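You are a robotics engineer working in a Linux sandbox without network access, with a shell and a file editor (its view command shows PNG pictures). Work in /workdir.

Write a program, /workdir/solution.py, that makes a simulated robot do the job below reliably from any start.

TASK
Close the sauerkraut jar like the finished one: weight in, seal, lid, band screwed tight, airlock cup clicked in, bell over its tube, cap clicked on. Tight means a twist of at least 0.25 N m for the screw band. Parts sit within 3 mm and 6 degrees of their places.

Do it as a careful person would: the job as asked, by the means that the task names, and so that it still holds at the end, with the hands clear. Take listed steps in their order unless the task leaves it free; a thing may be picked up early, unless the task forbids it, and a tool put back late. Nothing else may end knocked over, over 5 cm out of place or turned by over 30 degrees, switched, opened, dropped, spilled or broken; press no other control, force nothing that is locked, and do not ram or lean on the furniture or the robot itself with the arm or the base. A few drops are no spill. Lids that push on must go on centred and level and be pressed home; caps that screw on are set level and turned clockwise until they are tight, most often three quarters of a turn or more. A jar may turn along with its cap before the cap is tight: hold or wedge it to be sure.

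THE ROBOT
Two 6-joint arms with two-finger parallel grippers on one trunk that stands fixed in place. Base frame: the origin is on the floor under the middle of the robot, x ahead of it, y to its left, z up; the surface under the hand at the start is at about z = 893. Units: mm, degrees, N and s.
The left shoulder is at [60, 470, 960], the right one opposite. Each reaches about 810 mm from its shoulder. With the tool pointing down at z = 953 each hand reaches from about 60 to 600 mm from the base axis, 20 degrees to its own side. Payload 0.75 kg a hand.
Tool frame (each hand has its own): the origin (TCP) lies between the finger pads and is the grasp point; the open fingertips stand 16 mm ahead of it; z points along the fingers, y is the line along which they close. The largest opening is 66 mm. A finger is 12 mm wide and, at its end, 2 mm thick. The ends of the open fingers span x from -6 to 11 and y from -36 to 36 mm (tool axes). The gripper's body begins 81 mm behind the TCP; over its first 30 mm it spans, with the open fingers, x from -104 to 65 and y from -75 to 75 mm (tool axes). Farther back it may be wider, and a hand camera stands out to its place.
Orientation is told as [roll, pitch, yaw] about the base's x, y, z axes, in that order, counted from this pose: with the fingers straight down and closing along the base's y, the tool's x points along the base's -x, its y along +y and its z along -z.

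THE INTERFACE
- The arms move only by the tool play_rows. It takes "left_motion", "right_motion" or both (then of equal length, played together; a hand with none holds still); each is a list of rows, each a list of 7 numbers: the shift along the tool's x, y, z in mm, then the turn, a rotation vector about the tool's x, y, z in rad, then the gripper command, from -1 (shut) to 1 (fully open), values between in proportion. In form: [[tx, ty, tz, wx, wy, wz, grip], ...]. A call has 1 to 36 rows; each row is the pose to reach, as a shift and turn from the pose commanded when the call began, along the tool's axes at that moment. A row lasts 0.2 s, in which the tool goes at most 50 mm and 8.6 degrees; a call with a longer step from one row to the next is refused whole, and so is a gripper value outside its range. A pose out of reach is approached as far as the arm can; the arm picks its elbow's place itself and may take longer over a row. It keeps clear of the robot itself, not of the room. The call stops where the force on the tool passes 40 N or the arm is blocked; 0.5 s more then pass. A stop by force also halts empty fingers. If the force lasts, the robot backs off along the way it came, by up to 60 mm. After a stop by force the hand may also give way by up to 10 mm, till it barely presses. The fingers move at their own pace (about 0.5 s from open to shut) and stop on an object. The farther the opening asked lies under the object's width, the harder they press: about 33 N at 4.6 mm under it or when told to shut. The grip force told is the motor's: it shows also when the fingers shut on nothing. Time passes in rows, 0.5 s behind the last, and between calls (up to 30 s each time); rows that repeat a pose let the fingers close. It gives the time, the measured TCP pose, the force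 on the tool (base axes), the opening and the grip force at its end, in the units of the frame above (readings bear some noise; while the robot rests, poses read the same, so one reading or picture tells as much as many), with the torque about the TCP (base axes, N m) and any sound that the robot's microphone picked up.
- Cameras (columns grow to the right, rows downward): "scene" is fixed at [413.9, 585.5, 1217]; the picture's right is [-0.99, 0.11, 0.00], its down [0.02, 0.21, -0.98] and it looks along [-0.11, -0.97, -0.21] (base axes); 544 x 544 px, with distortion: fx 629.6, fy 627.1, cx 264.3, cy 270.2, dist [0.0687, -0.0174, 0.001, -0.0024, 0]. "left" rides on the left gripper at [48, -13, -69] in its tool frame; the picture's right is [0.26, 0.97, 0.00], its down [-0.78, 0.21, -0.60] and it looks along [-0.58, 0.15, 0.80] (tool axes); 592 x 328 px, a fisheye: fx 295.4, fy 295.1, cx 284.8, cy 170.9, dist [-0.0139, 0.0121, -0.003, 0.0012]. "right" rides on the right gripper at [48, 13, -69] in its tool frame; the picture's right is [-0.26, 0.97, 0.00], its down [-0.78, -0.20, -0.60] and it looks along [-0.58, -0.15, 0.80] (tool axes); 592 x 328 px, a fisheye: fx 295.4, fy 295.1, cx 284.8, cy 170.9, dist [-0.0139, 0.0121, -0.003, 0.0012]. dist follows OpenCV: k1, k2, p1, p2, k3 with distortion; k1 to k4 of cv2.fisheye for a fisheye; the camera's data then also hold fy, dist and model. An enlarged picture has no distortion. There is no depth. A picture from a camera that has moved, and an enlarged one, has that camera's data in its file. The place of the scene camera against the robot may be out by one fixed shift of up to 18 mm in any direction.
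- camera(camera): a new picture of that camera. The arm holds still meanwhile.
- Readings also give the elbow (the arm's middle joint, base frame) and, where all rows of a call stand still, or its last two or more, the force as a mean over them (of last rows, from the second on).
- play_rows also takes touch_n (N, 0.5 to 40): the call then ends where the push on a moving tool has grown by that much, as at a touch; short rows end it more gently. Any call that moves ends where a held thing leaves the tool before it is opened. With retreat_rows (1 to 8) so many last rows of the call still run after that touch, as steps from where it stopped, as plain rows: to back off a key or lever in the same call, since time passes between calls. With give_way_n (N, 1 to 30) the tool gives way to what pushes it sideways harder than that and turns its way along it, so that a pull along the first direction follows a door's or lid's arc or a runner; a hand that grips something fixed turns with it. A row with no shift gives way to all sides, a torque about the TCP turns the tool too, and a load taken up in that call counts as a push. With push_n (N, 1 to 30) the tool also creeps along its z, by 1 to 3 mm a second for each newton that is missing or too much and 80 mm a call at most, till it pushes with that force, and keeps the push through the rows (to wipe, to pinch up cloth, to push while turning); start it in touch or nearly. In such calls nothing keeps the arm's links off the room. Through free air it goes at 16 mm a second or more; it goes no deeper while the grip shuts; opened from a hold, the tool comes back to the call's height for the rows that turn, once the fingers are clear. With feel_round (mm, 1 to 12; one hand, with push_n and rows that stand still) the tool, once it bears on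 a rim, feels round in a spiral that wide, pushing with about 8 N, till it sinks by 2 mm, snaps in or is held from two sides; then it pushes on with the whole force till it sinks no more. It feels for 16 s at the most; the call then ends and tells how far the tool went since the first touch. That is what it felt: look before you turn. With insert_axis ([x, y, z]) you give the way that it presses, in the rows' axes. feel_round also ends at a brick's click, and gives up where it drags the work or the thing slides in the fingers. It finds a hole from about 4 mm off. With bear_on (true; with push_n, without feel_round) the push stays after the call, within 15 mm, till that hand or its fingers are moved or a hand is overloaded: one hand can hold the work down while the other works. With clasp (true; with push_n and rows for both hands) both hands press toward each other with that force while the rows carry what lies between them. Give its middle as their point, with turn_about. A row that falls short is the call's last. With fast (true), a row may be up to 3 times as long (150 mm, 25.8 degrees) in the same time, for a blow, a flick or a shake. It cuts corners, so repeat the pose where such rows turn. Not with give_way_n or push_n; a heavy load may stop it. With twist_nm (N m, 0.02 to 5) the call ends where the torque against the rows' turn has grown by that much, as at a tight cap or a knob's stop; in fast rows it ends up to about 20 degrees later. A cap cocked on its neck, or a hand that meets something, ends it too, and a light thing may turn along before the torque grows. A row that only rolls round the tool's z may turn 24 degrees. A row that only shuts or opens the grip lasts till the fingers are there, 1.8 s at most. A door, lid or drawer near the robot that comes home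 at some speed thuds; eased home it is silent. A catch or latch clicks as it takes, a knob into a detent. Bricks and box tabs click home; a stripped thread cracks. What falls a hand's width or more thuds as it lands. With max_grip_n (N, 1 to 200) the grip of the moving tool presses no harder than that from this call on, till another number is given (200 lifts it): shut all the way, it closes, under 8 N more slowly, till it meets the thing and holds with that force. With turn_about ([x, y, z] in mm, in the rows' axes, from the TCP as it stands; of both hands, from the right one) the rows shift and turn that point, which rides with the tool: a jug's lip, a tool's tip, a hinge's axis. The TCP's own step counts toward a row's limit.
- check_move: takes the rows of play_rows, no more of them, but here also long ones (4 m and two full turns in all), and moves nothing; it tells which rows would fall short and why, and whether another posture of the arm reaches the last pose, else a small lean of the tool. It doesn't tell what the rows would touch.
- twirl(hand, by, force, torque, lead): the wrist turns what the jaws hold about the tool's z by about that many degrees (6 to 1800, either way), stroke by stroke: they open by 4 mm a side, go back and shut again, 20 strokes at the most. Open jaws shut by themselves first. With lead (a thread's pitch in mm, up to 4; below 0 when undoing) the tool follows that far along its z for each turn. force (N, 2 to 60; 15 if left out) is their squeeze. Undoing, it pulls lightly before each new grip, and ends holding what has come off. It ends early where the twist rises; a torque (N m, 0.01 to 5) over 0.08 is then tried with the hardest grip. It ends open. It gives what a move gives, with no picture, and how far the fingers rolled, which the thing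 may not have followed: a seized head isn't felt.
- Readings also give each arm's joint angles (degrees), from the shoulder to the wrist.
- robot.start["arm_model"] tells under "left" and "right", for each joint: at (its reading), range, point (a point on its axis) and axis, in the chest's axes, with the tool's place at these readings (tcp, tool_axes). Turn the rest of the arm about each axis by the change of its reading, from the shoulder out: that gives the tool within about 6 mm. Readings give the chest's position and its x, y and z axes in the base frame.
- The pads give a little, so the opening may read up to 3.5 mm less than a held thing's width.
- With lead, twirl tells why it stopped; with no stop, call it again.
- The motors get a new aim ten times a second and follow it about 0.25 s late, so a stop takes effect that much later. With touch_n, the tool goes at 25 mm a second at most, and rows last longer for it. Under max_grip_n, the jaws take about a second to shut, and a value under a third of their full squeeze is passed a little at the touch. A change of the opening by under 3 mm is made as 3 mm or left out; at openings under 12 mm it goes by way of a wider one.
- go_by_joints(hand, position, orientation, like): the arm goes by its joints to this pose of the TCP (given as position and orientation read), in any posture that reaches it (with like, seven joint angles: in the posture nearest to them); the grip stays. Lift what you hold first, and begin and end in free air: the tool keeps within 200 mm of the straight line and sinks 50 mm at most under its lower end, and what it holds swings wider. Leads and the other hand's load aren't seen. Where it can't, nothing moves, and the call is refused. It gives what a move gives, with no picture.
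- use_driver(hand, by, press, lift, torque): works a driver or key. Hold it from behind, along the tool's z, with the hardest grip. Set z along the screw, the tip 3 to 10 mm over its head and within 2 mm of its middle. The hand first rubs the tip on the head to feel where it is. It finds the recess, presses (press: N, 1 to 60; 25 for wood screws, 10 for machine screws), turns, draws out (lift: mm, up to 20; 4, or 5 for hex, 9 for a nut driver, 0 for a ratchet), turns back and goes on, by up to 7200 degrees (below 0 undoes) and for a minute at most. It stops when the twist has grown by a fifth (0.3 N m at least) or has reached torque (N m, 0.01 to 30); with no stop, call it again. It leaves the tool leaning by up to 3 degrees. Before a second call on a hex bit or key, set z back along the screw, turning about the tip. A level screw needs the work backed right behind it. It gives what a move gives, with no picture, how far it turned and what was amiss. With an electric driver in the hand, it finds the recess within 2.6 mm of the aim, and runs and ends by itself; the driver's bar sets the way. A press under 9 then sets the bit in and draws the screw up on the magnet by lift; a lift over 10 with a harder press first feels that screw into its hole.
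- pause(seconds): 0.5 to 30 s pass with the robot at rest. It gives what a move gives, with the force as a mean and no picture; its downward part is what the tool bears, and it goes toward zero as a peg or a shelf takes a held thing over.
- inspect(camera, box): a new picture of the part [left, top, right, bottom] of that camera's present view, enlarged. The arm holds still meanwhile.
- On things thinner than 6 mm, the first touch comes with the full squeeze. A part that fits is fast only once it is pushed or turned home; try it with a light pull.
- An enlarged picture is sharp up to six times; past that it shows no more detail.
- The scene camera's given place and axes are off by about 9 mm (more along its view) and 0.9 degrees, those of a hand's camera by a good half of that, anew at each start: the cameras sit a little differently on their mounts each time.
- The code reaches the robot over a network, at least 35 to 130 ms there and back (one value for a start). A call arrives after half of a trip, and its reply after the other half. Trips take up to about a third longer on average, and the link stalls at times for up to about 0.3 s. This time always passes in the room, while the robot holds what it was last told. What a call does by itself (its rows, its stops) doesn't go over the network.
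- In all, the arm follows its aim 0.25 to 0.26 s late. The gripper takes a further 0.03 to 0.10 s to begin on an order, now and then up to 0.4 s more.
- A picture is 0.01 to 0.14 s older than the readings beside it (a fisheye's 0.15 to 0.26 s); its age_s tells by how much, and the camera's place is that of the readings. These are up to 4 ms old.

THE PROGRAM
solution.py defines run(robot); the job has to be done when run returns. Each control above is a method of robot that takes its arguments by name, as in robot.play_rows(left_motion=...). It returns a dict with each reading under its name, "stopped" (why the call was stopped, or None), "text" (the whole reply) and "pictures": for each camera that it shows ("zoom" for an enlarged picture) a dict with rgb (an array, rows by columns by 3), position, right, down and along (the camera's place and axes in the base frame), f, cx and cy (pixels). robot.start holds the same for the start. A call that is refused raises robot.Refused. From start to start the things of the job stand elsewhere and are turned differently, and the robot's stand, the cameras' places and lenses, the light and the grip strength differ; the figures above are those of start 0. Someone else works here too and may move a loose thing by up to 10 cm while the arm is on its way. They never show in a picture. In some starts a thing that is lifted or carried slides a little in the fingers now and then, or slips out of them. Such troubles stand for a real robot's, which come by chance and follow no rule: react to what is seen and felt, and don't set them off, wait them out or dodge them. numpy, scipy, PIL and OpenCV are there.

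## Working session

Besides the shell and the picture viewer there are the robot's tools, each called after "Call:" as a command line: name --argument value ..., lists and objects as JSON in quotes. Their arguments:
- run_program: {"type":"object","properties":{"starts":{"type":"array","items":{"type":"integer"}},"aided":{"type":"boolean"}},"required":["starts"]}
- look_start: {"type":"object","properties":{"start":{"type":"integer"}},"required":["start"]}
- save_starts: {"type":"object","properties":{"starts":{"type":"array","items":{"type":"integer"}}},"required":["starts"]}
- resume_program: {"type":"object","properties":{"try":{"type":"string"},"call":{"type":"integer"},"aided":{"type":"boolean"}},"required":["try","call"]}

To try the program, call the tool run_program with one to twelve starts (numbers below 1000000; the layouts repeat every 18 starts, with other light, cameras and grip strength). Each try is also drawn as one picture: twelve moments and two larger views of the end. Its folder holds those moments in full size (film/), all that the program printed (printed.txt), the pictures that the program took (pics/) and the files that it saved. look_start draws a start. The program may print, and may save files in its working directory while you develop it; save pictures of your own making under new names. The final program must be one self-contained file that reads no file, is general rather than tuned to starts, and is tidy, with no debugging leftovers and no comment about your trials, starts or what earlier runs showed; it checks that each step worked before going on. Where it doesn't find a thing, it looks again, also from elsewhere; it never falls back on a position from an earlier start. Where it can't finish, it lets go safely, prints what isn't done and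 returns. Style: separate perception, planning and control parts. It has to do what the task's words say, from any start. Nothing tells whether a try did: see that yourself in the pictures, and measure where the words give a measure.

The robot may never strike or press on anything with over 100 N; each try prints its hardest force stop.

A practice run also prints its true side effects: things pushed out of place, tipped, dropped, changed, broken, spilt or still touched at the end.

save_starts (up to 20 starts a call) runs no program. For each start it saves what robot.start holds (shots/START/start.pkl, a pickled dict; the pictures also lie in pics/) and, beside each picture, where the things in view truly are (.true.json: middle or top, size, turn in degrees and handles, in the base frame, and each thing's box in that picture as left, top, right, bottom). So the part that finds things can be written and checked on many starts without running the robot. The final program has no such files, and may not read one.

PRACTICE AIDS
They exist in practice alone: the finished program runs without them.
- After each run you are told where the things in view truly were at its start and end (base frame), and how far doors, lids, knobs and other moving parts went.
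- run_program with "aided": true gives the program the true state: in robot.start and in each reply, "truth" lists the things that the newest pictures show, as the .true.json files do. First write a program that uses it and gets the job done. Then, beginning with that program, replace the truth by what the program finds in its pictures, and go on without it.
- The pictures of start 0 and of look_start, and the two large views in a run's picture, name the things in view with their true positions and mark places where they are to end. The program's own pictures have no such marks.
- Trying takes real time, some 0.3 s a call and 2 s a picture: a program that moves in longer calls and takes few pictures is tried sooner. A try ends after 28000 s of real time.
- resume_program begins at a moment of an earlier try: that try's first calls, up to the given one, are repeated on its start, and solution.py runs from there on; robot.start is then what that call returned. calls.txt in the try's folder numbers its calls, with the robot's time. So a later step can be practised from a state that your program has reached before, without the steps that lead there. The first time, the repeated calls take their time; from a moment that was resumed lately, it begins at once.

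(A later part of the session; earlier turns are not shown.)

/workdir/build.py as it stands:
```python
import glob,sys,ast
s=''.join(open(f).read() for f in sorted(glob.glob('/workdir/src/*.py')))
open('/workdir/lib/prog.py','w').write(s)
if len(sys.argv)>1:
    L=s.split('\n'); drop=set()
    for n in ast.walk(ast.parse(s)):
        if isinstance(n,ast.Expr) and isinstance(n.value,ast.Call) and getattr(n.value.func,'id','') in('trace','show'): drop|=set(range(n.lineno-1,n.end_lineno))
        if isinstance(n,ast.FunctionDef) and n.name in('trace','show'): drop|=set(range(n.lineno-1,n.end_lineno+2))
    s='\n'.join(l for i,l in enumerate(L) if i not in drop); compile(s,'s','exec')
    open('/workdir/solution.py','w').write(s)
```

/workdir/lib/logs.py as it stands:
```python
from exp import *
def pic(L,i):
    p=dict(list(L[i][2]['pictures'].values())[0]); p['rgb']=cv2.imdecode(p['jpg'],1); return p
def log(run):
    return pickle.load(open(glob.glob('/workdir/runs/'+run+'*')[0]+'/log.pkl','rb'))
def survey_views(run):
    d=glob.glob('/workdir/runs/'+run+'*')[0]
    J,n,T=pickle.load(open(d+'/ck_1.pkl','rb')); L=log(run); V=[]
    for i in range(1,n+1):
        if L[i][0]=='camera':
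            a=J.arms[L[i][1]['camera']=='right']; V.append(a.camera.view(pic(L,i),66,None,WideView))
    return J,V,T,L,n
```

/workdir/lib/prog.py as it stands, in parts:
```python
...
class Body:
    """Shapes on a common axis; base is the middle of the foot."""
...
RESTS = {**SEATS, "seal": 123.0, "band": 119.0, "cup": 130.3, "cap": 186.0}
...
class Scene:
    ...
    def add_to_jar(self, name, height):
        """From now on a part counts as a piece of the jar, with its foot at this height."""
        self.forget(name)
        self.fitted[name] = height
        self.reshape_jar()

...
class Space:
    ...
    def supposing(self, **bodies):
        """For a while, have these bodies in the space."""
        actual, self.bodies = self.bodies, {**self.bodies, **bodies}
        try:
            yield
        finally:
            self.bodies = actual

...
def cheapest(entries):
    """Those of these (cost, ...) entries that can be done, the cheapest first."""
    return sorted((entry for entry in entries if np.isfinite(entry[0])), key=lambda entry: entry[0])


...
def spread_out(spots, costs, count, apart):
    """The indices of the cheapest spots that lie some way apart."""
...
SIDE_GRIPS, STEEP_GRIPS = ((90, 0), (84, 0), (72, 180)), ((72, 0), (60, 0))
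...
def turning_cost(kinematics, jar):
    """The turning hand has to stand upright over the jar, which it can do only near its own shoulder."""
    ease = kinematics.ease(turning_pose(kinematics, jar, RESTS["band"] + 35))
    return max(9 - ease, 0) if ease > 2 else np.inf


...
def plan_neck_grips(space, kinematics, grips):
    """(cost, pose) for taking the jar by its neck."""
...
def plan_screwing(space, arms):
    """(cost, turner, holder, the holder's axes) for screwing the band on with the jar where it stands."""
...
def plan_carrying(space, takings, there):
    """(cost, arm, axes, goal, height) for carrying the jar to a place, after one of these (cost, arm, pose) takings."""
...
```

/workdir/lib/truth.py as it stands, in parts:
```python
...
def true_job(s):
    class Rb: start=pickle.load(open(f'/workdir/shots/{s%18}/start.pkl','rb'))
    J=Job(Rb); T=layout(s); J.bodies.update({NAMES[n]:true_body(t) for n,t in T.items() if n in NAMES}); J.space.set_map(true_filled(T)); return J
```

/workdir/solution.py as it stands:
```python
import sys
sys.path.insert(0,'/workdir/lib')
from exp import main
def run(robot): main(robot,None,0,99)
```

```bash
cd /workdir; sed -n 140,313p src/a_geometry.py; sed -n '/^class Scene/,$p' src/c_perception.py
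```

```text
    def pose(self, angles):
        return self.chain(angles)[2]

    def rates(self, angles, point):
        """Shift (mm) of a point of the tool and turn (degrees) of the tool per degree of each joint."""
        points, axes, tool = self.chain(angles)
        return np.r_[np.radians(np.cross(axes, tool.apply(point) - points)).T, axes.T]

    def solve(self, pose):
        """Joint angles (elbow up, wrist bent down) for a pose, and the reach to spare (mm)."""
        to_wrist = pose.apply(self.wrist) - self.shoulder
        l1, l2 = self.lengths
        distance = np.linalg.norm(to_wrist)
        d = min(max(distance, 100), self.span - 1e-3)
        waist = np.arctan2(self.aside @ to_wrist, self.ahead @ to_wrist)
        rise = np.arcsin(to_wrist[2] / distance)
        shoulder = self.slopes[0] - rise - np.arccos((l1 * l1 + d * d - l2 * l2) / (2 * l1 * d))
        elbow = self.slopes[1] - rise + np.arccos((l2 * l2 + d * d - l1 * l1) / (2 * l2 * d)) - shoulder
        rest = (turn(self.axes[0] * waist) @ turn(self.axes[1] * (shoulder + elbow))).T @ pose.R @ self.tool.R.T
        m = self.wrist_axes @ rest @ self.wrist_axes.T
        wrist = [np.arctan2(m[1, 2], m[0, 2]), np.arccos(min(max(m[2, 2], -1), 1)),
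                 np.arctan2(m[2, 1], -m[2, 0]) * np.sign(self.axes[5] @ self.axes[3])]
        return np.degrees([waist, shoulder, elbow, *wrist]), self.span - distance

    def ease(self, pose):
        """How far (mm or degrees) a pose is from the arm's limits; below zero it is out of reach."""
        angles, spare = self.solve(pose)
        return min(spare - 2.5, angles[4] - 12, np.min(angles - self.range[:, 0]) - 4, np.min(self.range[:, 1] - angles) - 4)


class Shape:
    """A body of revolution, given by its section: (radius, height) corners, anticlockwise."""

    def __init__(self, corners, colours, clear=False):
        self.corners = np.array(corners, float)
        self.colours = [colours] * len(corners) if isinstance(colours, str) else list(colours)
        self.clear = clear
        self.ends = np.roll(self.corners, -1, axis=0)
        run = self.ends - self.corners
        self.normals = unit(np.c_[run[:, 1], -run[:, 0]])

    def raised(self, height):
        return Shape(self.corners + (0, height), self.colours, self.clear)

    def hits(self, origins, directions):
        """For rays in the body's frame: the distance to the surface (inf if missed) and the face met."""
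        o, d = np.broadcast_arrays(origins, directions)
        a, b = self.normals.T
        c = np.sum(self.normals * self.corners, axis=1)
        e, g = c - b * o[:, 2:], -b * d[:, 2:]
        qa = a * a * np.sum(d[:, :2] ** 2, 1, keepdims=True) - g * g
        qb = a * a * np.sum(o[:, :2] * d[:, :2], 1, keepdims=True) - e * g
        qc = a * a * np.sum(o[:, :2] ** 2, 1, keepdims=True) - e * e
        square = np.where(np.abs(a) < 1e-9, 0.0, qb * qb - qa * qc)
        root = np.sqrt(np.maximum(square, 0))
        qa = np.where(np.abs(qa) < 1e-12, 1e-12, qa)
        low, high = np.minimum(self.corners, self.ends) - 1e-3, np.maximum(self.corners, self.ends) + 1e-3
        best = np.full(qa.shape, np.inf)
        for t in ((-qb - root) / qa, (-qb + root) / qa):
            r = np.hypot(o[:, :1] + t * d[:, :1], o[:, 1:2] + t * d[:, 1:2])
            z = o[:, 2:] + t * d[:, 2:]
            met = ((square >= 0) & (t > 0) & (r >= low[:, 0]) & (r <= high[:, 0]) & (z >= low[:, 1])
                   & (z <= high[:, 1]) & (np.abs(a * r + b * z - c) < 1e-2))
            best = np.where(met, np.minimum(best, t), best)
        return best.min(1), best.argmin(1)

    def edges(self, eye, step):
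        """Points on the rims and flanks that face an eye: place, tangent, outward way, face, is-contour."""
        found = []
        for i, (corner, end, normal) in enumerate(zip(self.corners, self.ends, self.normals)):
            before = self.normals[i - 1]
            if corner[0] > 0 and before @ normal < 0.97:
                phi = np.linspace(0, 2 * np.pi, max(12, int(2 * np.pi * corner[0] / step)), endpoint=False)
                points = revolve(corner, phi)
                facing = [np.sum(revolve(n, phi) * (eye - points), 1) > 0 for n in (before, normal)]
                convex = before[0] * normal[1] - before[1] * normal[0] > 0
                contour = (facing[0] != facing[1]) & convex
                seen = (facing[0] | facing[1] if convex else facing[0] & facing[1]) | self.clear
                seen &= contour | (before @ normal < 0.82)
                face = np.where(facing[1], i, (i - 1) % len(self.corners))
                parts = (points, revolve((1, 0), phi + np.pi / 2), revolve(unit(before + normal), phi), face, contour)
                found.append([part[seen] for part in parts])
            length = np.linalg.norm(end - corner)
            if corner[0] + end[0] > 0 and (normal[0] > 0.1 or self.clear and normal[0] < -0.1) and length > step:
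                cosine = (corner[0] - normal[1] * (eye[2] - corner[1]) / normal[0]) / np.hypot(*eye[:2])
                count = int(length / step)
                section = corner + ((np.arange(count) + 0.5) / count)[:, None] * (end - corner)
                for side in (-1, 1) if abs(cosine) < 1 else ():
                    phi = np.full(count, np.arctan2(eye[1], eye[0]) + side * np.arccos(cosine))
                    found.append([revolve(section.T, phi), revolve(unit(end - corner), phi), revolve(normal, phi),
                                  np.full(count, i), np.full(count, normal[0] > 0)])
        return [np.concatenate(part) for part in zip(*found)]

    def distance(self, points):
        """Distance of points (body frame) from the solid; zero inside."""
        flat = np.c_[np.hypot(points[:, 0], points[:, 1]), points[:, 2]][:, None]
        run = self.ends - self.corners
        share = np.clip(np.sum((flat - self.corners) * run, 2) / np.sum(run * run, 1), 0, 1)
        gap = np.linalg.norm(flat - self.corners - share[..., None] * run, axis=2).min(1)
        spans = (self.corners[:, 1] > flat[..., 1]) != (self.ends[:, 1] > flat[..., 1])
        crossing = self.corners[:, 0] + (flat[..., 1] - self.corners[:, 1]) * run[:, 0] / (run[:, 1] + 1e-12)
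        return np.where(np.sum(spans & (crossing > flat[..., 0]), 1) % 2 == 1, -gap, gap)


def revolve(corner, phi):
    return np.stack(np.broadcast_arrays(corner[0] * np.cos(phi), corner[0] * np.sin(phi), corner[1]), -1)


class Body:
    """Shapes on a common axis; base is the middle of the foot."""

    def __init__(self, shapes, base, axis=UP):
        self.shapes, self.base, self.axis = shapes, np.array(base, float), unit(axis)
        corners = np.concatenate([shape.corners for shape in shapes])
        self.radius, self.height, self.low = *corners.max(0), corners[:, 1].min()

    def frame(self):
        return Pose(self.base, np.array([*across(self.axis), self.axis]).T)

    def point(self, height):
        return self.base + height * self.axis

    def middle(self):
        return self.point((self.low + self.height) / 2)

    def pivot(self):
        """The point of the axis, near the top, that pictures tell best."""
        return self.point(max(0.75 * self.height, self.height - 16))

    def placed(self, pivot, axis):
        return Body(self.shapes, pivot - (self.pivot() - self.base) @ self.axis * unit(axis), axis)

    def turned(self, R):
        return self.carried(Pose().turned(R, self.middle()))

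    def opaque(self):
        return Body([Shape(shape.corners, shape.colours) for shape in self.shapes], self.base, self.axis)

    def tilt(self):
        return angle_between(self.axis, UP)

    def upper_part(self):
        return Body(self.shapes[-3:], self.base, self.axis)

    def lies(self):
        return abs(self.axis[2]) < 0.7

    def carried(self, pose):
        """The same body after the frame it is given in is placed at pose."""
        return Body(self.shapes, pose.apply(self.base), pose.R @ self.axis)

    def hull(self, count=12):
        """Points round the body's rims."""
        phi = np.linspace(0, 2 * np.pi, count, endpoint=False)
        return self.frame().apply(np.concatenate([revolve(c, phi) for s in self.shapes for c in s.corners]))

    def distance(self, points):
        local = self.frame().local(points)
        return np.min([shape.distance(local) for shape in self.shapes], axis=0)

    def depth(self, origins, directions, clear=False):
        """How far rays go before an opaque part of the body stops them, or with clear, any part."""
        frame = self.frame()
        o, d = frame.local(origins), directions @ frame.R
        return np.min([np.full(len(d), np.inf)] + [s.hits(o, d)[0] for s in self.shapes if clear or not s.clear], axis=0)

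    def colours_seen(self, eye, directions):
        """The colour that each ray meets; an opaque part shows through a clear one."""
        frame, colours, depths = self.frame(), [np.full(len(directions), "")], [np.full(len(directions), 1e9)]
        for shape in self.shapes:
            depth, face = shape.hits(frame.local(eye)[None], directions @ frame.R)
            colours.append(np.array(shape.colours)[face])
            depths.append(depth + 1e3 * shape.clear)
        return np.choose(np.argmin(depths, axis=0), colours)
class Scene:
    """Where the things are, kept up to date from the hands' pictures."""

    def __init__(self, cameras, table):
        self.calibration = Calibration(cameras, table)
        self.shapes, self.bodies, self.marks, self.fitted = dict(SHAPES), {}, {}, {}
        self.edges = np.zeros((0, 3))

    @property
    def table(self):
        return self.calibration.table

    def forget(self, name):
        self.marks.pop(name, None)
        return self.bodies.pop(name, None)

    def jar_shapes(self, without=None):
        """The jar with the parts that are on it. Those that lie loose inside are no guide to its place."""
        return SHAPES["jar"] + [SHAPES[part][0].raised(foot) for part, foot in self.fitted.items()
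                                if part not in ("weight", "bell", without)]

    def add_to_jar(self, name, height):
        """From now on a part counts as a piece of the jar, with its foot at this height."""
        self.forget(name)
        self.fitted[name] = height
        self.reshape_jar()

    def take_from_jar(self, name):
        if self.fitted.pop(name, None):
            self.reshape_jar()

    def reshape_jar(self):
        self.shapes["jar"] = self.jar_shapes()
        if "jar" in self.bodies:
            self.bodies["jar"] = Body(self.shapes["jar"], self.forget("jar").base)

    def perched(self, body):
        """Whether a loose part lies high over the table, that is, on the jar."""
        return body.base[2] > self.table + 60

    def leeway(self, camera):
        """How far (mm) off a thing may appear to a camera, going by how well its arm is known so far."""
        return max(10.0, 40.0 - 4 * sum(sighting[0] is camera for sighting in self.calibration.sightings))

    def hiders(self, view, name, near):
        """What may hide a thing at a place from a view."""
        eye, things = view.pose.p, [view.fingers] + ([view.load.carried(view.tool).opaque()] if view.load else [])
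        for other, body in self.bodies.items():
            aside = np.linalg.norm(np.cross(body.middle() - eye, unit(near.middle() - eye)))
            if other != name and aside < body.radius + near.radius + (body.height + near.height) / 2 + 10:
                things.append(Body(self.jar_shapes(name), body.base) if other == "jar" else body)
        return things

    def in_sight(self, view, name, body):
        """Whether a wide view shows a body near its middle, with nothing known in front of it."""
        pixel, ray = view.project(body.pivot()), body.pivot() - view.pose.p
        return bool(view.inside(pixel, 18) and abs(pixel[0] - view.size[0] / 2) < 0.62 * view.size[1]
                    and nearest(self.hiders(view, name, body), view.pose.p, unit(ray)[None])[0] > np.linalg.norm(ray) < 520)

    def overhang(self, point):
        """How far (mm) beyond the table's edge a point lies."""
        return np.max(self.edges @ np.r_[point[:2], 1], initial=0.0)

    def candidates(self, views, name, cells):
        """The likely places of a thing that are not taken by another; those beyond the table's edge come last."""
        return sorted((place for place in likely_places(views, name, cells, self.table)
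                       if all(np.linalg.norm((place - body.middle())[:2]) > body.radius + 8 for body in self.bodies.values())),
                      key=self.overhang)

    def measure(self, view, name, guess, spread):
        """Fit a thing that is within spread (mm) of a guess."""
        others, scales = self.hiders(view, name, guess), (1,) if name == "cup" else (0.88, 0.94, 1, 1.06, 1.13)
        starts = [guess] + ([acquire(view, guess, others, spread, scales)[1]] if spread > 3 else [])
        doubt = Doubt((spread, spread, 1.5), (1, 1, 8)) if guess.lies() else Doubt(spread, 1.5 if name == "jar" else 4)
        fit = max((best_fit(view, guess, doubt, others, start, thorough=name == "cup") for start in starts),
                  key=lambda entry: entry.score)
        show(view, fit, others, name)
        return fit

    def find_on_jar(self, view, name, jar):
        """Fit a part that should lie in its place on the jar, but may have come to rest higher or askew."""
        seat = jar.point(self.fitted.get(name, RESTS[name]))
        fit = self.measure(view, name, Body(SUNK_BELL if name == "bell" else SHAPES[name], seat), 3)
        if not fit.good(0.6):
            raised = Body(SHAPES[name], seat + 5 * UP)
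            guesses = [raised] + [raised.turned(spin(level(heading), tilt)) for tilt in (14, 28) for heading in range(0, 360, 45)]
            others = self.hiders(view, name, raised)
            fit = max(fit, find_among(view, guesses, Doubt(12, 12), others, 25), key=lambda entry: entry.score)
            show(view, fit, others, "askew " + name)
        sight = unit(fit.base - view.pose.p)
        fit.base += sight * np.clip((seat - fit.base)[:2] @ sight[:2] / (sight[:2] @ sight[:2] + 0.1), -3, 3)
        return fit

    def identify(self, view, name, place):
        """Fit a thing that may rest on the table near a place, standing or, if it is the cup, lying."""
        shapes, leeway = self.shapes[name], self.leeway(view.camera)
        guesses = [Body(shapes, (*place[:2], self.table)).upper_part()]
        if name == "cup":
            lying = [Body(shapes, place - 38 * level(heading), level(heading)) for heading in range(0, 360, 10)]
            found = [acquire(view, guess, self.hiders(view, name, guess), 25, (1,)) for guess in lying]
            best = int(np.argmax([match for match, _ in found]))
            guesses = [found[k % 36][1] for k in (best, best + 18)]
            guesses = [Body(shapes, guess.base + (place[2] - guess.base[2]) * UP, guess.axis) for guess in guesses]
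        return max((self.measure(view, name, guess, leeway + 8) for guess in guesses), key=lambda fit: fit.score)

    def on_table(self, view, fit):
        """Whether a fit is good and has its thing resting on the table."""
        lowest = fit.middle()[2] - fit.radius if fit.lies() else fit.base[2]
        return (fit.good(0.5 if fit.lies() else 0.6) and abs(lowest - self.table) < self.leeway(view.camera)
                and self.overhang(fit.middle()) < 12)

    def record(self, name, view, fit):
        """Take in a sighting. A thing on the table serves as a landmark; once it has been moved, as a new one."""
        if self.perched(fit):
            self.bodies[name] = Body(self.shapes[name], fit.base, fit.axis)
            return
        body = Body(self.shapes[name], fit.base, fit.axis).placed(fit.pivot(), fit.axis * (1, 1, 0) if fit.lies() else UP)
        if name not in self.marks or np.linalg.norm(self.bodies[name].pivot() - fit.pivot()) > 1.2 * self.leeway(view.camera) - 6:
            height = body.radius if body.lies() else (body.pivot() - body.base)[2]
            self.marks[name] = self.calibration.new_mark(fit.pivot(), height, 1.0 if name == "jar" else 0.3)
        self.bodies[name] = body
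        self.calibration.add(self.marks[name], view, fit, not body.lies())
        self.calibration.solve(2)
        for other, mark in self.marks.items():
            self.bodies[other] = self.bodies[other].placed(self.calibration.marks[mark], self.bodies[other].axis)

    def local(self, body, view, fit):
        """A body as it lies for the arm in the posture of this view, which counts most nearby."""
        before = view.pose
        pivot = (view.camera.locate(view).pose @ before.inverse()).apply(fit.pivot())
        gain = np.linalg.inv(1.05 * np.eye(3) + 2 * fit.cov[:3, :3])
        return body.placed(body.pivot() + gain @ (pivot - body.pivot()), body.axis)
```

```bash
cd /workdir; cp -r src src_ctx9; python3 build.py; cat > t4.py <<'E'
import sys,time; sys.path.insert(0,'lib')
from truth import *
def moves(space, arms):
    jar, banded, found = space.bodies["jar"], "band" in space.scene.fitted, []
    staying = next((cost for cost, *_ in plan_screwing(space, arms)), np.inf) - 20 * banded
    takings = [(cost, arm, pose) for arm in arms
               for cost, pose in plan_neck_grips(space, arm.kinematics, SIDE_GRIPS + (() if banded else STEEP_GRIPS))[:3]]
    spots, room = space.spots(jar.radius + 10, ("jar",))
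    for turner in arms:
        costs = 8 + 0.08 * np.linalg.norm(spots - jar.base, axis=1) + 0.3 * np.maximum(65 - room, 0)
        ranks = costs + [turning_cost(turner.kinematics, Body(jar.shapes, spot)) for spot in spots]
        for k in spread_out(spots, ranks, 6, 22):
            there = Body(jar.shapes, spots[k])
            with space.supposing(jar=there):
                cost = costs[k] + next((cost for cost, *_ in plan_screwing(space, arms)), np.inf)
            if cost < staying:
                found += [(cost + 0.5 * carrying, there, move) for carrying, *move in plan_carrying(space, takings, there)[:1]]
    return staying,cheapest(found)
for s in map(int,sys.argv[1:]):
    J=true_job(s); sp=J.space; out=[]; jar=J.bodies['jar']
    for n in ('weight','seal','lid','band'):
        if n!='lid':
            st,F=moves(sp,J.arms)
            out.append('| %s stay %.0f '%(n,st)+' '.join('%.0f(%s d%.0f h%.0f)'%(c,m[0].hand[0],np.linalg.norm(th.base-jar.base),m[3]) for c,th,m in F[:2]))
        J.scene.add_to_jar(n,RESTS[n])
    print(s,*out,flush=True)
E
(python3 t4.py 0 1 2 3 4 5 6 7 8 > /tmp/a.txt &  python3 t4.py 9 10 11 12 13 14 15 16 17 > /tmp/b.txt; wait); cat /tmp/a.txt /tmp/b.txt
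```

```text
0 | weight stay inf 41(r d58 h14) 41(r d58 h14) | seal stay inf 36(r d58 h14) 36(r d58 h14) | band stay inf 36(r d58 h14) 37(r d108 h14)
1 | weight stay inf 40(l d96 h14) 42(r d91 h14) | seal stay inf 42(r d91 h14) 46(r d105 h14) | band stay inf 34(r d81 h14) 35(r d92 h14)
2 | weight stay inf 34(l d29 h14) 36(l d53 h14) | seal stay inf 34(l d29 h14) 36(l d65 h14) | band stay inf 34(l d29 h14) 36(l d65 h14)
3 | weight stay 17  | seal stay 17  | band stay 17 
4 | weight stay inf 31(l d40 h14) 31(l d40 h14) | seal stay inf 31(l d22 h14) 31(l d40 h14) | band stay inf 31(l d22 h14) 31(l d40 h14)
5 | weight stay inf  | seal stay inf 51(l d155 h55) 53(l d177 h55) | band stay inf 36(r d110 h14) 38(r d129 h14)
6 | weight stay inf 32(r d55 h14) 32(r d42 h14) | seal stay inf 32(r d47 h14) 33(r d65 h14) | band stay inf 32(r d55 h14) 32(r d42 h14)
7 | weight stay inf 47(l d39 h14) | seal stay inf 47(l d39 h14) | band stay inf 33(l d52 h14) 34(l d72 h14)
8 | weight stay inf 36(l d71 h14) 37(l d60 h14) | seal stay inf 33(l d42 h14) 33(l d60 h14) | band stay inf 33(l d42 h14) 33(l d60 h14)
9 | weight stay inf 33(l d47 h14) 34(l d70 h14) | seal stay inf 33(l d47 h14) 34(l d70 h14) | band stay inf 33(l d47 h14) 33(l d66 h14)
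10 | weight stay inf 34(r d48 h14) 35(r d33 h14) | seal stay inf 33(r d42 h14) 38(r d58 h14) | band stay inf 33(r d42 h14) 38(r d58 h14)
11 | weight stay inf 32(r d28 h14) 34(r d35 h14) | seal stay inf 31(l d28 h14) 34(r d35 h14) | band stay inf 31(r d37 h14) 31(l d28 h14)
12 | weight stay inf 51(l d127 h55) 52(l d153 h55) | seal stay inf 35(l d95 h14) 38(l d103 h14) | band stay inf 35(r d95 h14) 39(l d109 h14)
13 | weight stay 26  | seal stay 26  | band stay 21 
14 | weight stay inf 30(l d22 h14) 30(l d29 h14) | seal stay inf 30(r d22 h14) 30(r d29 h14) | band stay inf 30(r d22 h14) 30(r d29 h14)
15 | weight stay inf 39(r d50 h14) 41(r d78 h14) | seal stay inf 39(r d50 h14) 41(r d72 h14) | band stay inf 39(r d50 h14) 39(r d78 h14)
16 | weight stay inf  | seal stay inf  | band stay inf 36(l d107 h14) 37(l d121 h14)
17 | weight stay inf 39(l d75 h14) 43(r d61 h14) | seal stay inf 39(l d75 h14) 51(l d112 h14) | band stay inf 37(l d116 h14) 37(r d70 h14)
```

```bash
cd /workdir; python3 slides.py 044 045 2>&1 | cut -c1-170; grep -H "neck" runs/04[0-4]*/out.txt runs/03*/out.txt | cut -c1-80 | awk -F: '{c[$1]++} END{for(k in c) print k,c[k]}' | sort | tr '\n' ' '
```

```text
== 044_start30
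106 t 145.4 dt 4.2 weight [ 3.6 -2.7  1.2] down in tool [ 0.49 -0.01  0.87] z 144.0 tilt 0
190 t 269.1 dt 5.3 lid [-5.5  3.3 -6.6] down in tool [0.57 0.08 0.82] z 150.0 tilt 0
231 t 329.3 dt 4.4 band [-0.7 -2.9 -1.2] down in tool [ 0.5  -0.03  0.86] z 169.0 tilt 0
325 t 513.9 dt 5.9 seal [ 2.  -4.8 -1.1] down in tool [-0.02 -0.04  1.  ] z 118.0 tilt 1
326 t 519.9 dt 6.0 seal [-3.5  4.7 -1.9] down in tool [0.01 0.04 1.  ] z 118.0 tilt 1
330 t 531.9 dt 5.9 seal [ 2.2 -5.4 -2.5] down in tool [-0.02 -0.03  1.  ] z 118.0 tilt 1
331 t 535.0 dt 3.1 seal [-3.6  0.2 -0.5] down in tool [-0.04  0.01  1.  ] z 118.0 tilt 1
360 t 592.2 dt 8.4 cup [-0.9 -6.   2.8] down in tool [0.65 0.04 0.76] z 162.0 tilt 16
362 t 595.5 dt 3.3 cup [-1.1 -3.4  1.1] down in tool [0.82 0.05 0.57] z 161.0 tilt 1
416 t 680.7 dt 4.8 bell [ 0.  -3.9  0.7] down in tool [0.73 0.01 0.68] z 217.0 tilt 1
452 t 737.7 dt 5.6 cap [-6.4  3.7 -9.2] down in tool [0.72 0.08 0.69] z 215.0 tilt 0
458 t 746.5 dt 3.6 cap [-1.  -4.3  1.1] down in tool [0.87 0.09 0.48] z 192.0 tilt 15
465 t 757.2 dt 3.9 cap [ 2.3  4.8 -0.2] down in tool [0.73 0.08 0.67] z 186.0 tilt 0
{'weight': 35, 'seal': 42, 'lid': 28, 'band': 28, 'cup': 29, 'bell': 23, 'cap': 29}
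== 044_start31
149 t 195.6 dt 3.9 seal [ 0.3 -1.5  2.3] down in tool [ 0.44 -0.04  0.9 ] z 147.0 tilt 0
245 t 325.1 dt 3.8 band [ 0.3  3.8 -0.5] down in tool [ 0.36 -0.01  0.93] z 171.0 tilt 0
288 t 402.4 dt 6.0 band [ 7.  13.2 -0. ] down in tool [ 0.04 -0.    1.  ] z 118.0 tilt 1
289 t 408.4 dt 6.0 band [ -1.6 -15.6   0.3] down in tool [-0.04 -0.01  1.  ] z 117.0 tilt 0
293 t 420.4 dt 6.0 band [ 7.2 13.6  0.3] down in tool [ 0.05 -0.01  1.  ] z 115.0 tilt 0
322 t 486.3 dt 8.2 cup [6.2 0.1 1. ] down in tool [0.8  0.   0.59] z 162.0 tilt 11
324 t 490.7 dt 4.4 cup [ 1.3 -1.3  2.1] down in tool [0.93 0.02 0.38] z 165.0 tilt 3
378 t 573.5 dt 4.5 bell [-0.7 -0.6  2.7] down in tool [0.45 0.03 0.89] z 217.0 tilt 0
417 t 634.0 dt 3.9 cap [ 5.8  0.9 -1.2] down in tool [ 0.48 -0.05  0.88] z 23.0 tilt 0
451 t 689.9 dt 2.9 cap [ 1.6 -0.5  2. ] down in tool [0.57 0.01 0.82] z 191.0 tilt 15
{'weight': 17, 'seal': 21, 'lid': 22, 'band': 43, 'cup': 30, 'bell': 26, 'cap': 39}
== 044_start32
200 t 285.9 dt 5.7 lid [ 0.2 -4.1  9.5] down in tool [ 0.74 -0.03  0.67] z 147.0 tilt 0
235 t 338.0 dt 4.2 band [ 0.3 -1.6  3.5] down in tool [ 0.31 -0.04  0.95] z 164.0 tilt 4
299 t 450.2 dt 6.0 band [ 3.2  0.7 -0.6] down in tool [ 0.   -0.03  1.  ] z 118.0 tilt 1
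300 t 456.2 dt 6.0 band [-2.4 -1.9  0.1] down in tool [-0.01  0.03  1.  ] z 116.0 tilt 0
351 t 564.0 dt 8.2 cup [  3.5 -11.1  -1.7] down in tool [-1.    0.04 -0.01] z 173.0 tilt 1
409 t 655.7 dt 4.6 bell [-1.5 -2.4 -0.5] down in tool [ 0.42 -0.01  0.91] z 221.0 tilt 0
447 t 714.7 dt 4.0 cap [-1.4 -7.1  4.4] down in tool [ 0.74 -0.03  0.67] z 218.0 tilt 0
453 t 722.7 dt 2.9 cap [ 1.3  4.2 -1.7] down in tool [ 0.88 -0.03  0.47] z 191.0 tilt 14
460 t 733.8 dt 4.0 cap [-1.1 -3.8  0.4] down in tool [ 0.74 -0.03  0.67] z 186.0 tilt 3
{'weight': 46, 'seal': 26, 'lid': 26, 'band': 44, 'cup': 38, 'bell': 27, 'cap': 27}
== 044_start33
115 t 146.3 dt 6.8 weight [ 1.5 -2.1  2. ] down in tool [ 0.5  -0.03  0.87] z 146.0 tilt 1
301 t 437.5 dt 5.9 band [-1.  -2.6 -0.2] down in tool [-0.01 -0.02  1.  ] z 119.0 tilt 0
307 t 458.8 dt 2.5 seal [-3.6  0.9 -0.4] down in tool [-0.02 -0.01  1.  ] z 118.0 tilt 0
309 t 464.4 dt 2.2 seal [-13.4   1.4  -0. ] down in tool [-0.03  0.01  1.  ] z 118.0 tilt 1
373 t 596.9 dt 8.3 cup [ 1.5 -3.6  1.1] down in tool [-1.    0.05 -0.01] z 170.0 tilt 2
423 t 677.6 dt 6.0 bell [ 2.5 -2.1  2.4] down in tool [ 0.75 -0.03  0.66] z 219.0 tilt 0
{'weight': 34, 'seal': 32, 'lid': 18, 'band': 32, 'cup': 24, 'bell': 27, 'cap': 21}
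== 044_start34
103 t 143.4 dt 4.0 weight [-4.  -0.1 -2. ] down in tool [ 0.56 -0.01  0.83] z 145.0 tilt 0
198 t 289.5 dt 7.3 lid [ 3.9 -1.9  2.3] down in tool [0.59 0.03 0.81] z 154.0 tilt 0
237 t 347.4 dt 4.3 band [-2.1 -1.6 -0.4] down in tool [ 0.56 -0.03  0.82] z 160.0 tilt 3
302 t 458.9 dt 6.0 band [ 2.7 -4.4 -0.3] down in tool [ 0.02 -0.01  1.  ] z 118.0 tilt 1
303 t 465.0 dt 6.1 band [-3.2  2.8  0.6] down in tool [-0.02 -0.    1.  ] z 118.0 tilt 0
307 t 477.1 dt 6.0 band [ 2.1 -3.5  0. ] down in tool [ 0.02 -0.01  1.  ] z 115.0 tilt 1
333 t 531.4 dt 6.7 cup [-3.5  1.5 -4.7] down in tool [ 0.78 -0.01  0.63] z 168.0 tilt 1
417 t 669.1 dt 4.9 bell [4.5 0.3 0.3] down in tool [0.69 0.03 0.72] z 223.0 tilt 1
452 t 721.3 dt 5.1 cap [-0.8 -2.9 -0.7] down in tool [0.35 0.03 0.94] z 222.0 tilt 1
{'weight': 42, 'seal': 19, 'lid': 27, 'band': 50, 'cup': 29, 'bell': 22, 'cap': 23}
== 044_start40
{'weight': 23}
== 044_start43
98 t 136.4 dt 4.7 weight [-0.   2.8 -0.1] down in tool [0.52 0.01 0.85] z 138.0 tilt 1
209 t 296.8 dt 3.9 lid [-2.7 -0.2  0.5] down in tool [0.33 0.04 0.94] z 150.0 tilt 0
263 t 373.3 dt 1.4 lid [-2.2  0.1 -3.1] down in tool [0.35 0.01 0.94] z 122.0 tilt 0
{'weight': 36, 'seal': 37, 'lid': 29, 'band': 21}
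== 044_start78
274 t 390.8 dt 6.1 band [3.3 0.1 1.8] down in tool [ 0.8  -0.01  0.61] z 26.0 tilt 0
360 t 540.7 dt 5.9 band [-1.6  3.9 -0.4] down in tool [-0.01 -0.02  1.  ] z 118.0 tilt 0
361 t 546.7 dt 6.0 band [ 2.6 -3.6 -0.3] down in tool [-0.01  0.02  1.  ] z 116.0 tilt 0
365 t 559.5 dt 6.0 band [-1.1  4.2 -0. ] down in tool [-0.01 -0.02  1.  ] z 115.0 tilt 1
422 t 660.8 dt 6.6 cup [  5.  -10.9  -5.2] down in tool [-1.    0.    0.03] z 169.0 tilt 0
{'weight': 42, 'seal': 26, 'lid': 22, 'band': 57, 'cup': 32, 'bell': 22, 'cap': 26}
== 045_start36
326 t 535.0 dt 1.8 cup [ 4.5 -0.4  7.6] down in tool [ 0.4  -0.29  0.87] z 2.0 tilt 103
352 t 587.5 dt 7.3 cup [-0.2  2.9  0.3] down in tool [-1.    0.01  0.  ] z 166.0 tilt 1
{'weight': 33, 'seal': 34, 'lid': 26, 'band': 35, 'cup': 37, 'bell': 2}
== 045_start40
307 t 477.1 dt 5.9 seal [-0.7 -3.5 -0.4] down in tool [-0.01 -0.01  1.  ] z 118.0 tilt 0
308 t 483.1 dt 6.0 seal [-1.4  4.1 -1.4] down in tool [0.01 0.01 1.  ] z 118.0 tilt 1
312 t 495.8 dt 6.0 seal [ 0.1 -4.8 -1.2] down in tool [-0.02 -0.01  1.  ] z 118.0 tilt 0
313 t 501.8 dt 6.0 seal [-2.5  3.9 -1.5] down in tool [0.01 0.01 1.  ] z 118.0 tilt 0
340 t 562.8 dt 5.9 cup [-3.  -0.2 -0.6] down in tool [ 0.74 -0.01  0.68] z 157.0 tilt 30
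428 t 706.9 dt 3.4 cap [6.9 0.  2.3] down in tool [0.52 0.07 0.85] z 21.0 tilt 0
{'weight': 33, 'seal': 45, 'lid': 21, 'band': 26, 'cup': 24, 'bell': 22, 'cap': 32}
== 045_start41
140 t 206.4 dt 3.8 seal [-3.   2.5  0.1] down in tool [0.49 0.05 0.87] z 144.0 tilt 1
189 t 274.0 dt 3.7 lid [0.4 3.  1. ] down in tool [0.51 0.07 0.86] z 149.0 tilt 1
{'weight': 21, 'seal': 17, 'lid': 22}
== 045_start43
196 t 279.9 dt 3.8 lid [-0.5 -1.2  4.6] down in tool [0.34 0.01 0.94] z 144.0 tilt 1
299 t 465.2 dt 6.0 band [2.6 8.4 0.4] down in tool [0.02 0.02 1.  ] z 118.0 tilt 0
300 t 471.2 dt 6.0 band [ 0.2 -8.8 -0.8] down in tool [-0.01 -0.03  1.  ] z 116.0 tilt 0
331 t 543.4 dt 8.2 cup [-1.4  3.5  2.5] down in tool [-1. -0.  0.] z 170.0 tilt 0
418 t 689.2 dt 6.2 cap [7.2 2.6 2.6] down in tool [0.61 0.02 0.79] z 220.0 tilt 0
{'weight': 34, 'seal': 26, 'lid': 25, 'band': 39, 'cup': 33, 'bell': 23, 'cap': 26}
== 045_start47
155 t 250.6 dt 4.1 seal [ 3.  -1.3  7. ] down in tool [0.52 0.04 0.85] z 136.0 tilt 13
327 t 549.3 dt 6.0 seal [ 4.   7.3 -1.7] down in tool [ 0.02 -0.01  1.  ] z 119.0 tilt 0
328 t 555.4 dt 6.1 seal [-1.2 -8.5 -1.5] down in tool [-0.02 -0.    1.  ] z 119.0 tilt 0
332 t 567.8 dt 6.0 seal [ 4.4  7.1 -1.7] down in tool [ 0.02 -0.01  1.  ] z 119.0 tilt 0
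333 t 572.5 dt 4.7 seal [ 1.7 -6.8 -0.3] down in tool [-0.01 -0.02  1.  ] z 118.0 tilt 0
355 t 628.6 dt 8.4 cup [-2.5  5.4 -1.7] down in tool [-0.35  0.01  0.94] z 43.0 tilt 97
379 t 673.5 dt 7.0 cup [ 6.5 -4.6 -0. ] down in tool [-1.   -0.02  0.  ] z 168.0 tilt 0
435 t 770.9 dt 4.4 bell [0.9 1.2 2.5] down in tool [0.52 0.02 0.86] z 218.0 tilt 1
473 t 833.9 dt 7.7 cap [ 7.1  1.3 -2.3] down in tool [0.77 0.   0.64] z 222.0 tilt 1
{'weight': 31, 'seal': 74, 'lid': 19, 'band': 30, 'cup': 39, 'bell': 22, 'cap': 34}
== 045_start51
307 t 454.8 dt 6.0 band [-0.9 -2.4  0.2] down in tool [ 0.01 -0.01  1.  ] z 118.0 tilt 0
308 t 460.7 dt 5.9 band [ 0.   3.4 -0.9] down in tool [-0.01  0.01  1.  ] z 116.0 tilt 0
340 t 538.0 dt 9.4 cup [-3.3 -3.1  1.8] down in tool [-1.    0.06 -0.01] z 170.0 tilt 2
396 t 633.8 dt 2.7 bell [1.1 2.5 1.5] down in tool [0.64 0.05 0.77] z 26.0 tilt 1
452 t 724.3 dt 4.7 cap [ 2.9 -2.5  1.5] down in tool [ 0.67 -0.05  0.74] z 218.0 tilt 0
{'weight': 34, 'seal': 21, 'lid': 16, 'band': 45, 'cup': 32, 'bell': 31, 'cap': 24}
== 045_start53
109 t 160.1 dt 5.4 weight [ 4.7 -1.7  0.3] down in tool [ 0.6  -0.01  0.8 ] z 143.0 tilt 0
209 t 318.6 dt 4.5 lid [ 4.4 -0.6 -0.8] down in tool [ 0.59 -0.01  0.81] z 146.0 tilt 0
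331 t 538.9 dt 6.0 seal [ 2.5 -5.  -1.4] down in tool [ 0.03 -0.01  1.  ] z 118.0 tilt 1
332 t 545.0 dt 6.1 seal [-4.6  4.4 -2.3] down in tool [-0.03 -0.    1.  ] z 118.0 tilt 1
337 t 561.9 dt 4.3 seal [-5.1  1.4 -0.9] down in tool [-0.01 -0.03  1.  ] z 118.0 tilt 1
366 t 620.8 dt 7.1 cup [-2.6  0.2 -1.8] down in tool [ 0.73 -0.02  0.68] z 155.0 tilt 30
430 t 744.0 dt 4.6 bell [-1.5 -2.7  1.9] down in tool [ 0.86 -0.01  0.51] z 21.0 tilt 1
450 t 778.3 dt 5.4 bell [ 5.8 -1.6 -2.2] down in tool [ 0.76 -0.01  0.65] z 220.0 tilt 1
{'weight': 36, 'seal': 38, 'lid': 25, 'band': 32, 'cup': 27, 'bell': 38, 'cap': 28}
== 045_start56
117 t 151.4 dt 3.7 weight [4.7 2.8 2.4] down in tool [0.32 0.07 0.94] z 139.0 tilt 0
146 t 194.3 dt 3.7 seal [-1.4  1.9 -1.5] down in tool [0.5  0.08 0.86] z 144.0 tilt 0
194 t 266.8 dt 3.8 lid [ 3.5 -2.   1.1] down in tool [ 0.82 -0.04  0.57] z 27.0 tilt 1
290 t 432.4 dt 4.5 band [-4.   6.2 -1.1] down in tool [0.43 0.06 0.9 ] z 170.0 tilt 0
336 t 519.7 dt 6.0 band [ 3.7 -5.9 -0.2] down in tool [ 0.   -0.08  1.  ] z 117.0 tilt 1
341 t 537.9 dt 6.1 band [ 3.4 -7.2  0.2] down in tool [ 0.01 -0.08  1.  ] z 113.0 tilt 0
369 t 601.3 dt 8.6 cup [-11.5  14.1   9.5] down in tool [-0.99 -0.02  0.15] z 224.0 tilt 1
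446 t 729.9 dt 5.8 cap [6.7 4.7 9. ] down in tool [0.69 0.07 0.72] z 217.0 tilt 0
452 t 738.0 dt 2.8 cap [-1.7  3.4  0.1] down in tool [0.5  0.07 0.87] z 187.0 tilt 15
459 t 748.9 dt 4.0 cap [ 1.7 -3.7  0.2] down in tool [0.71 0.06 0.71] z 180.0 tilt 20
465 t 760.1 dt 3.7 cap [ 8.7 -9.   4.3] down in tool [0.92 0.05 0.4 ] z 217.0 tilt 0
471 t 767.1 dt 3.1 cap [ 0.7 -6.1 -0.3] down in tool [0.98 0.05 0.19] z 192.0 tilt 14
477 t 776.5 dt 3.9 cap [-0.5  5.4 -0.2] down in tool [0.91 0.06 0.42] z 186.0 tilt 1
{'weight': 24, 'seal': 22, 'lid': 39, 'band': 31, 'cup': 26, 'bell': 20, 'cap': 58}
runs/031_start0/out.txt 2 runs/031_start3/out.txt 2 runs/031_start5/out.txt 2 runs/031_start8/out.txt 2 runs/031_start9/out.txt 2 runs/038_start10/out.txt 2 runs/038_start3/out.txt 1 runs/038_start8/out.txt 2 runs/038_start9/out.txt 2 runs/040_start20/out.txt 2 runs/040_start22/out.txt 2 runs/040_start25/out.txt 2 runs/040_start29/out.txt 2 runs/040_start35/out.txt 2 runs/044_start30/out.txt 3 runs/044_start31/out.txt 1 runs/044_start32/out.txt 2 runs/044_start33/out.txt 5 runs/044_start34/out.txt 2 runs/044_start43/out.txt 2 runs/044_start78/out.txt 2 
```

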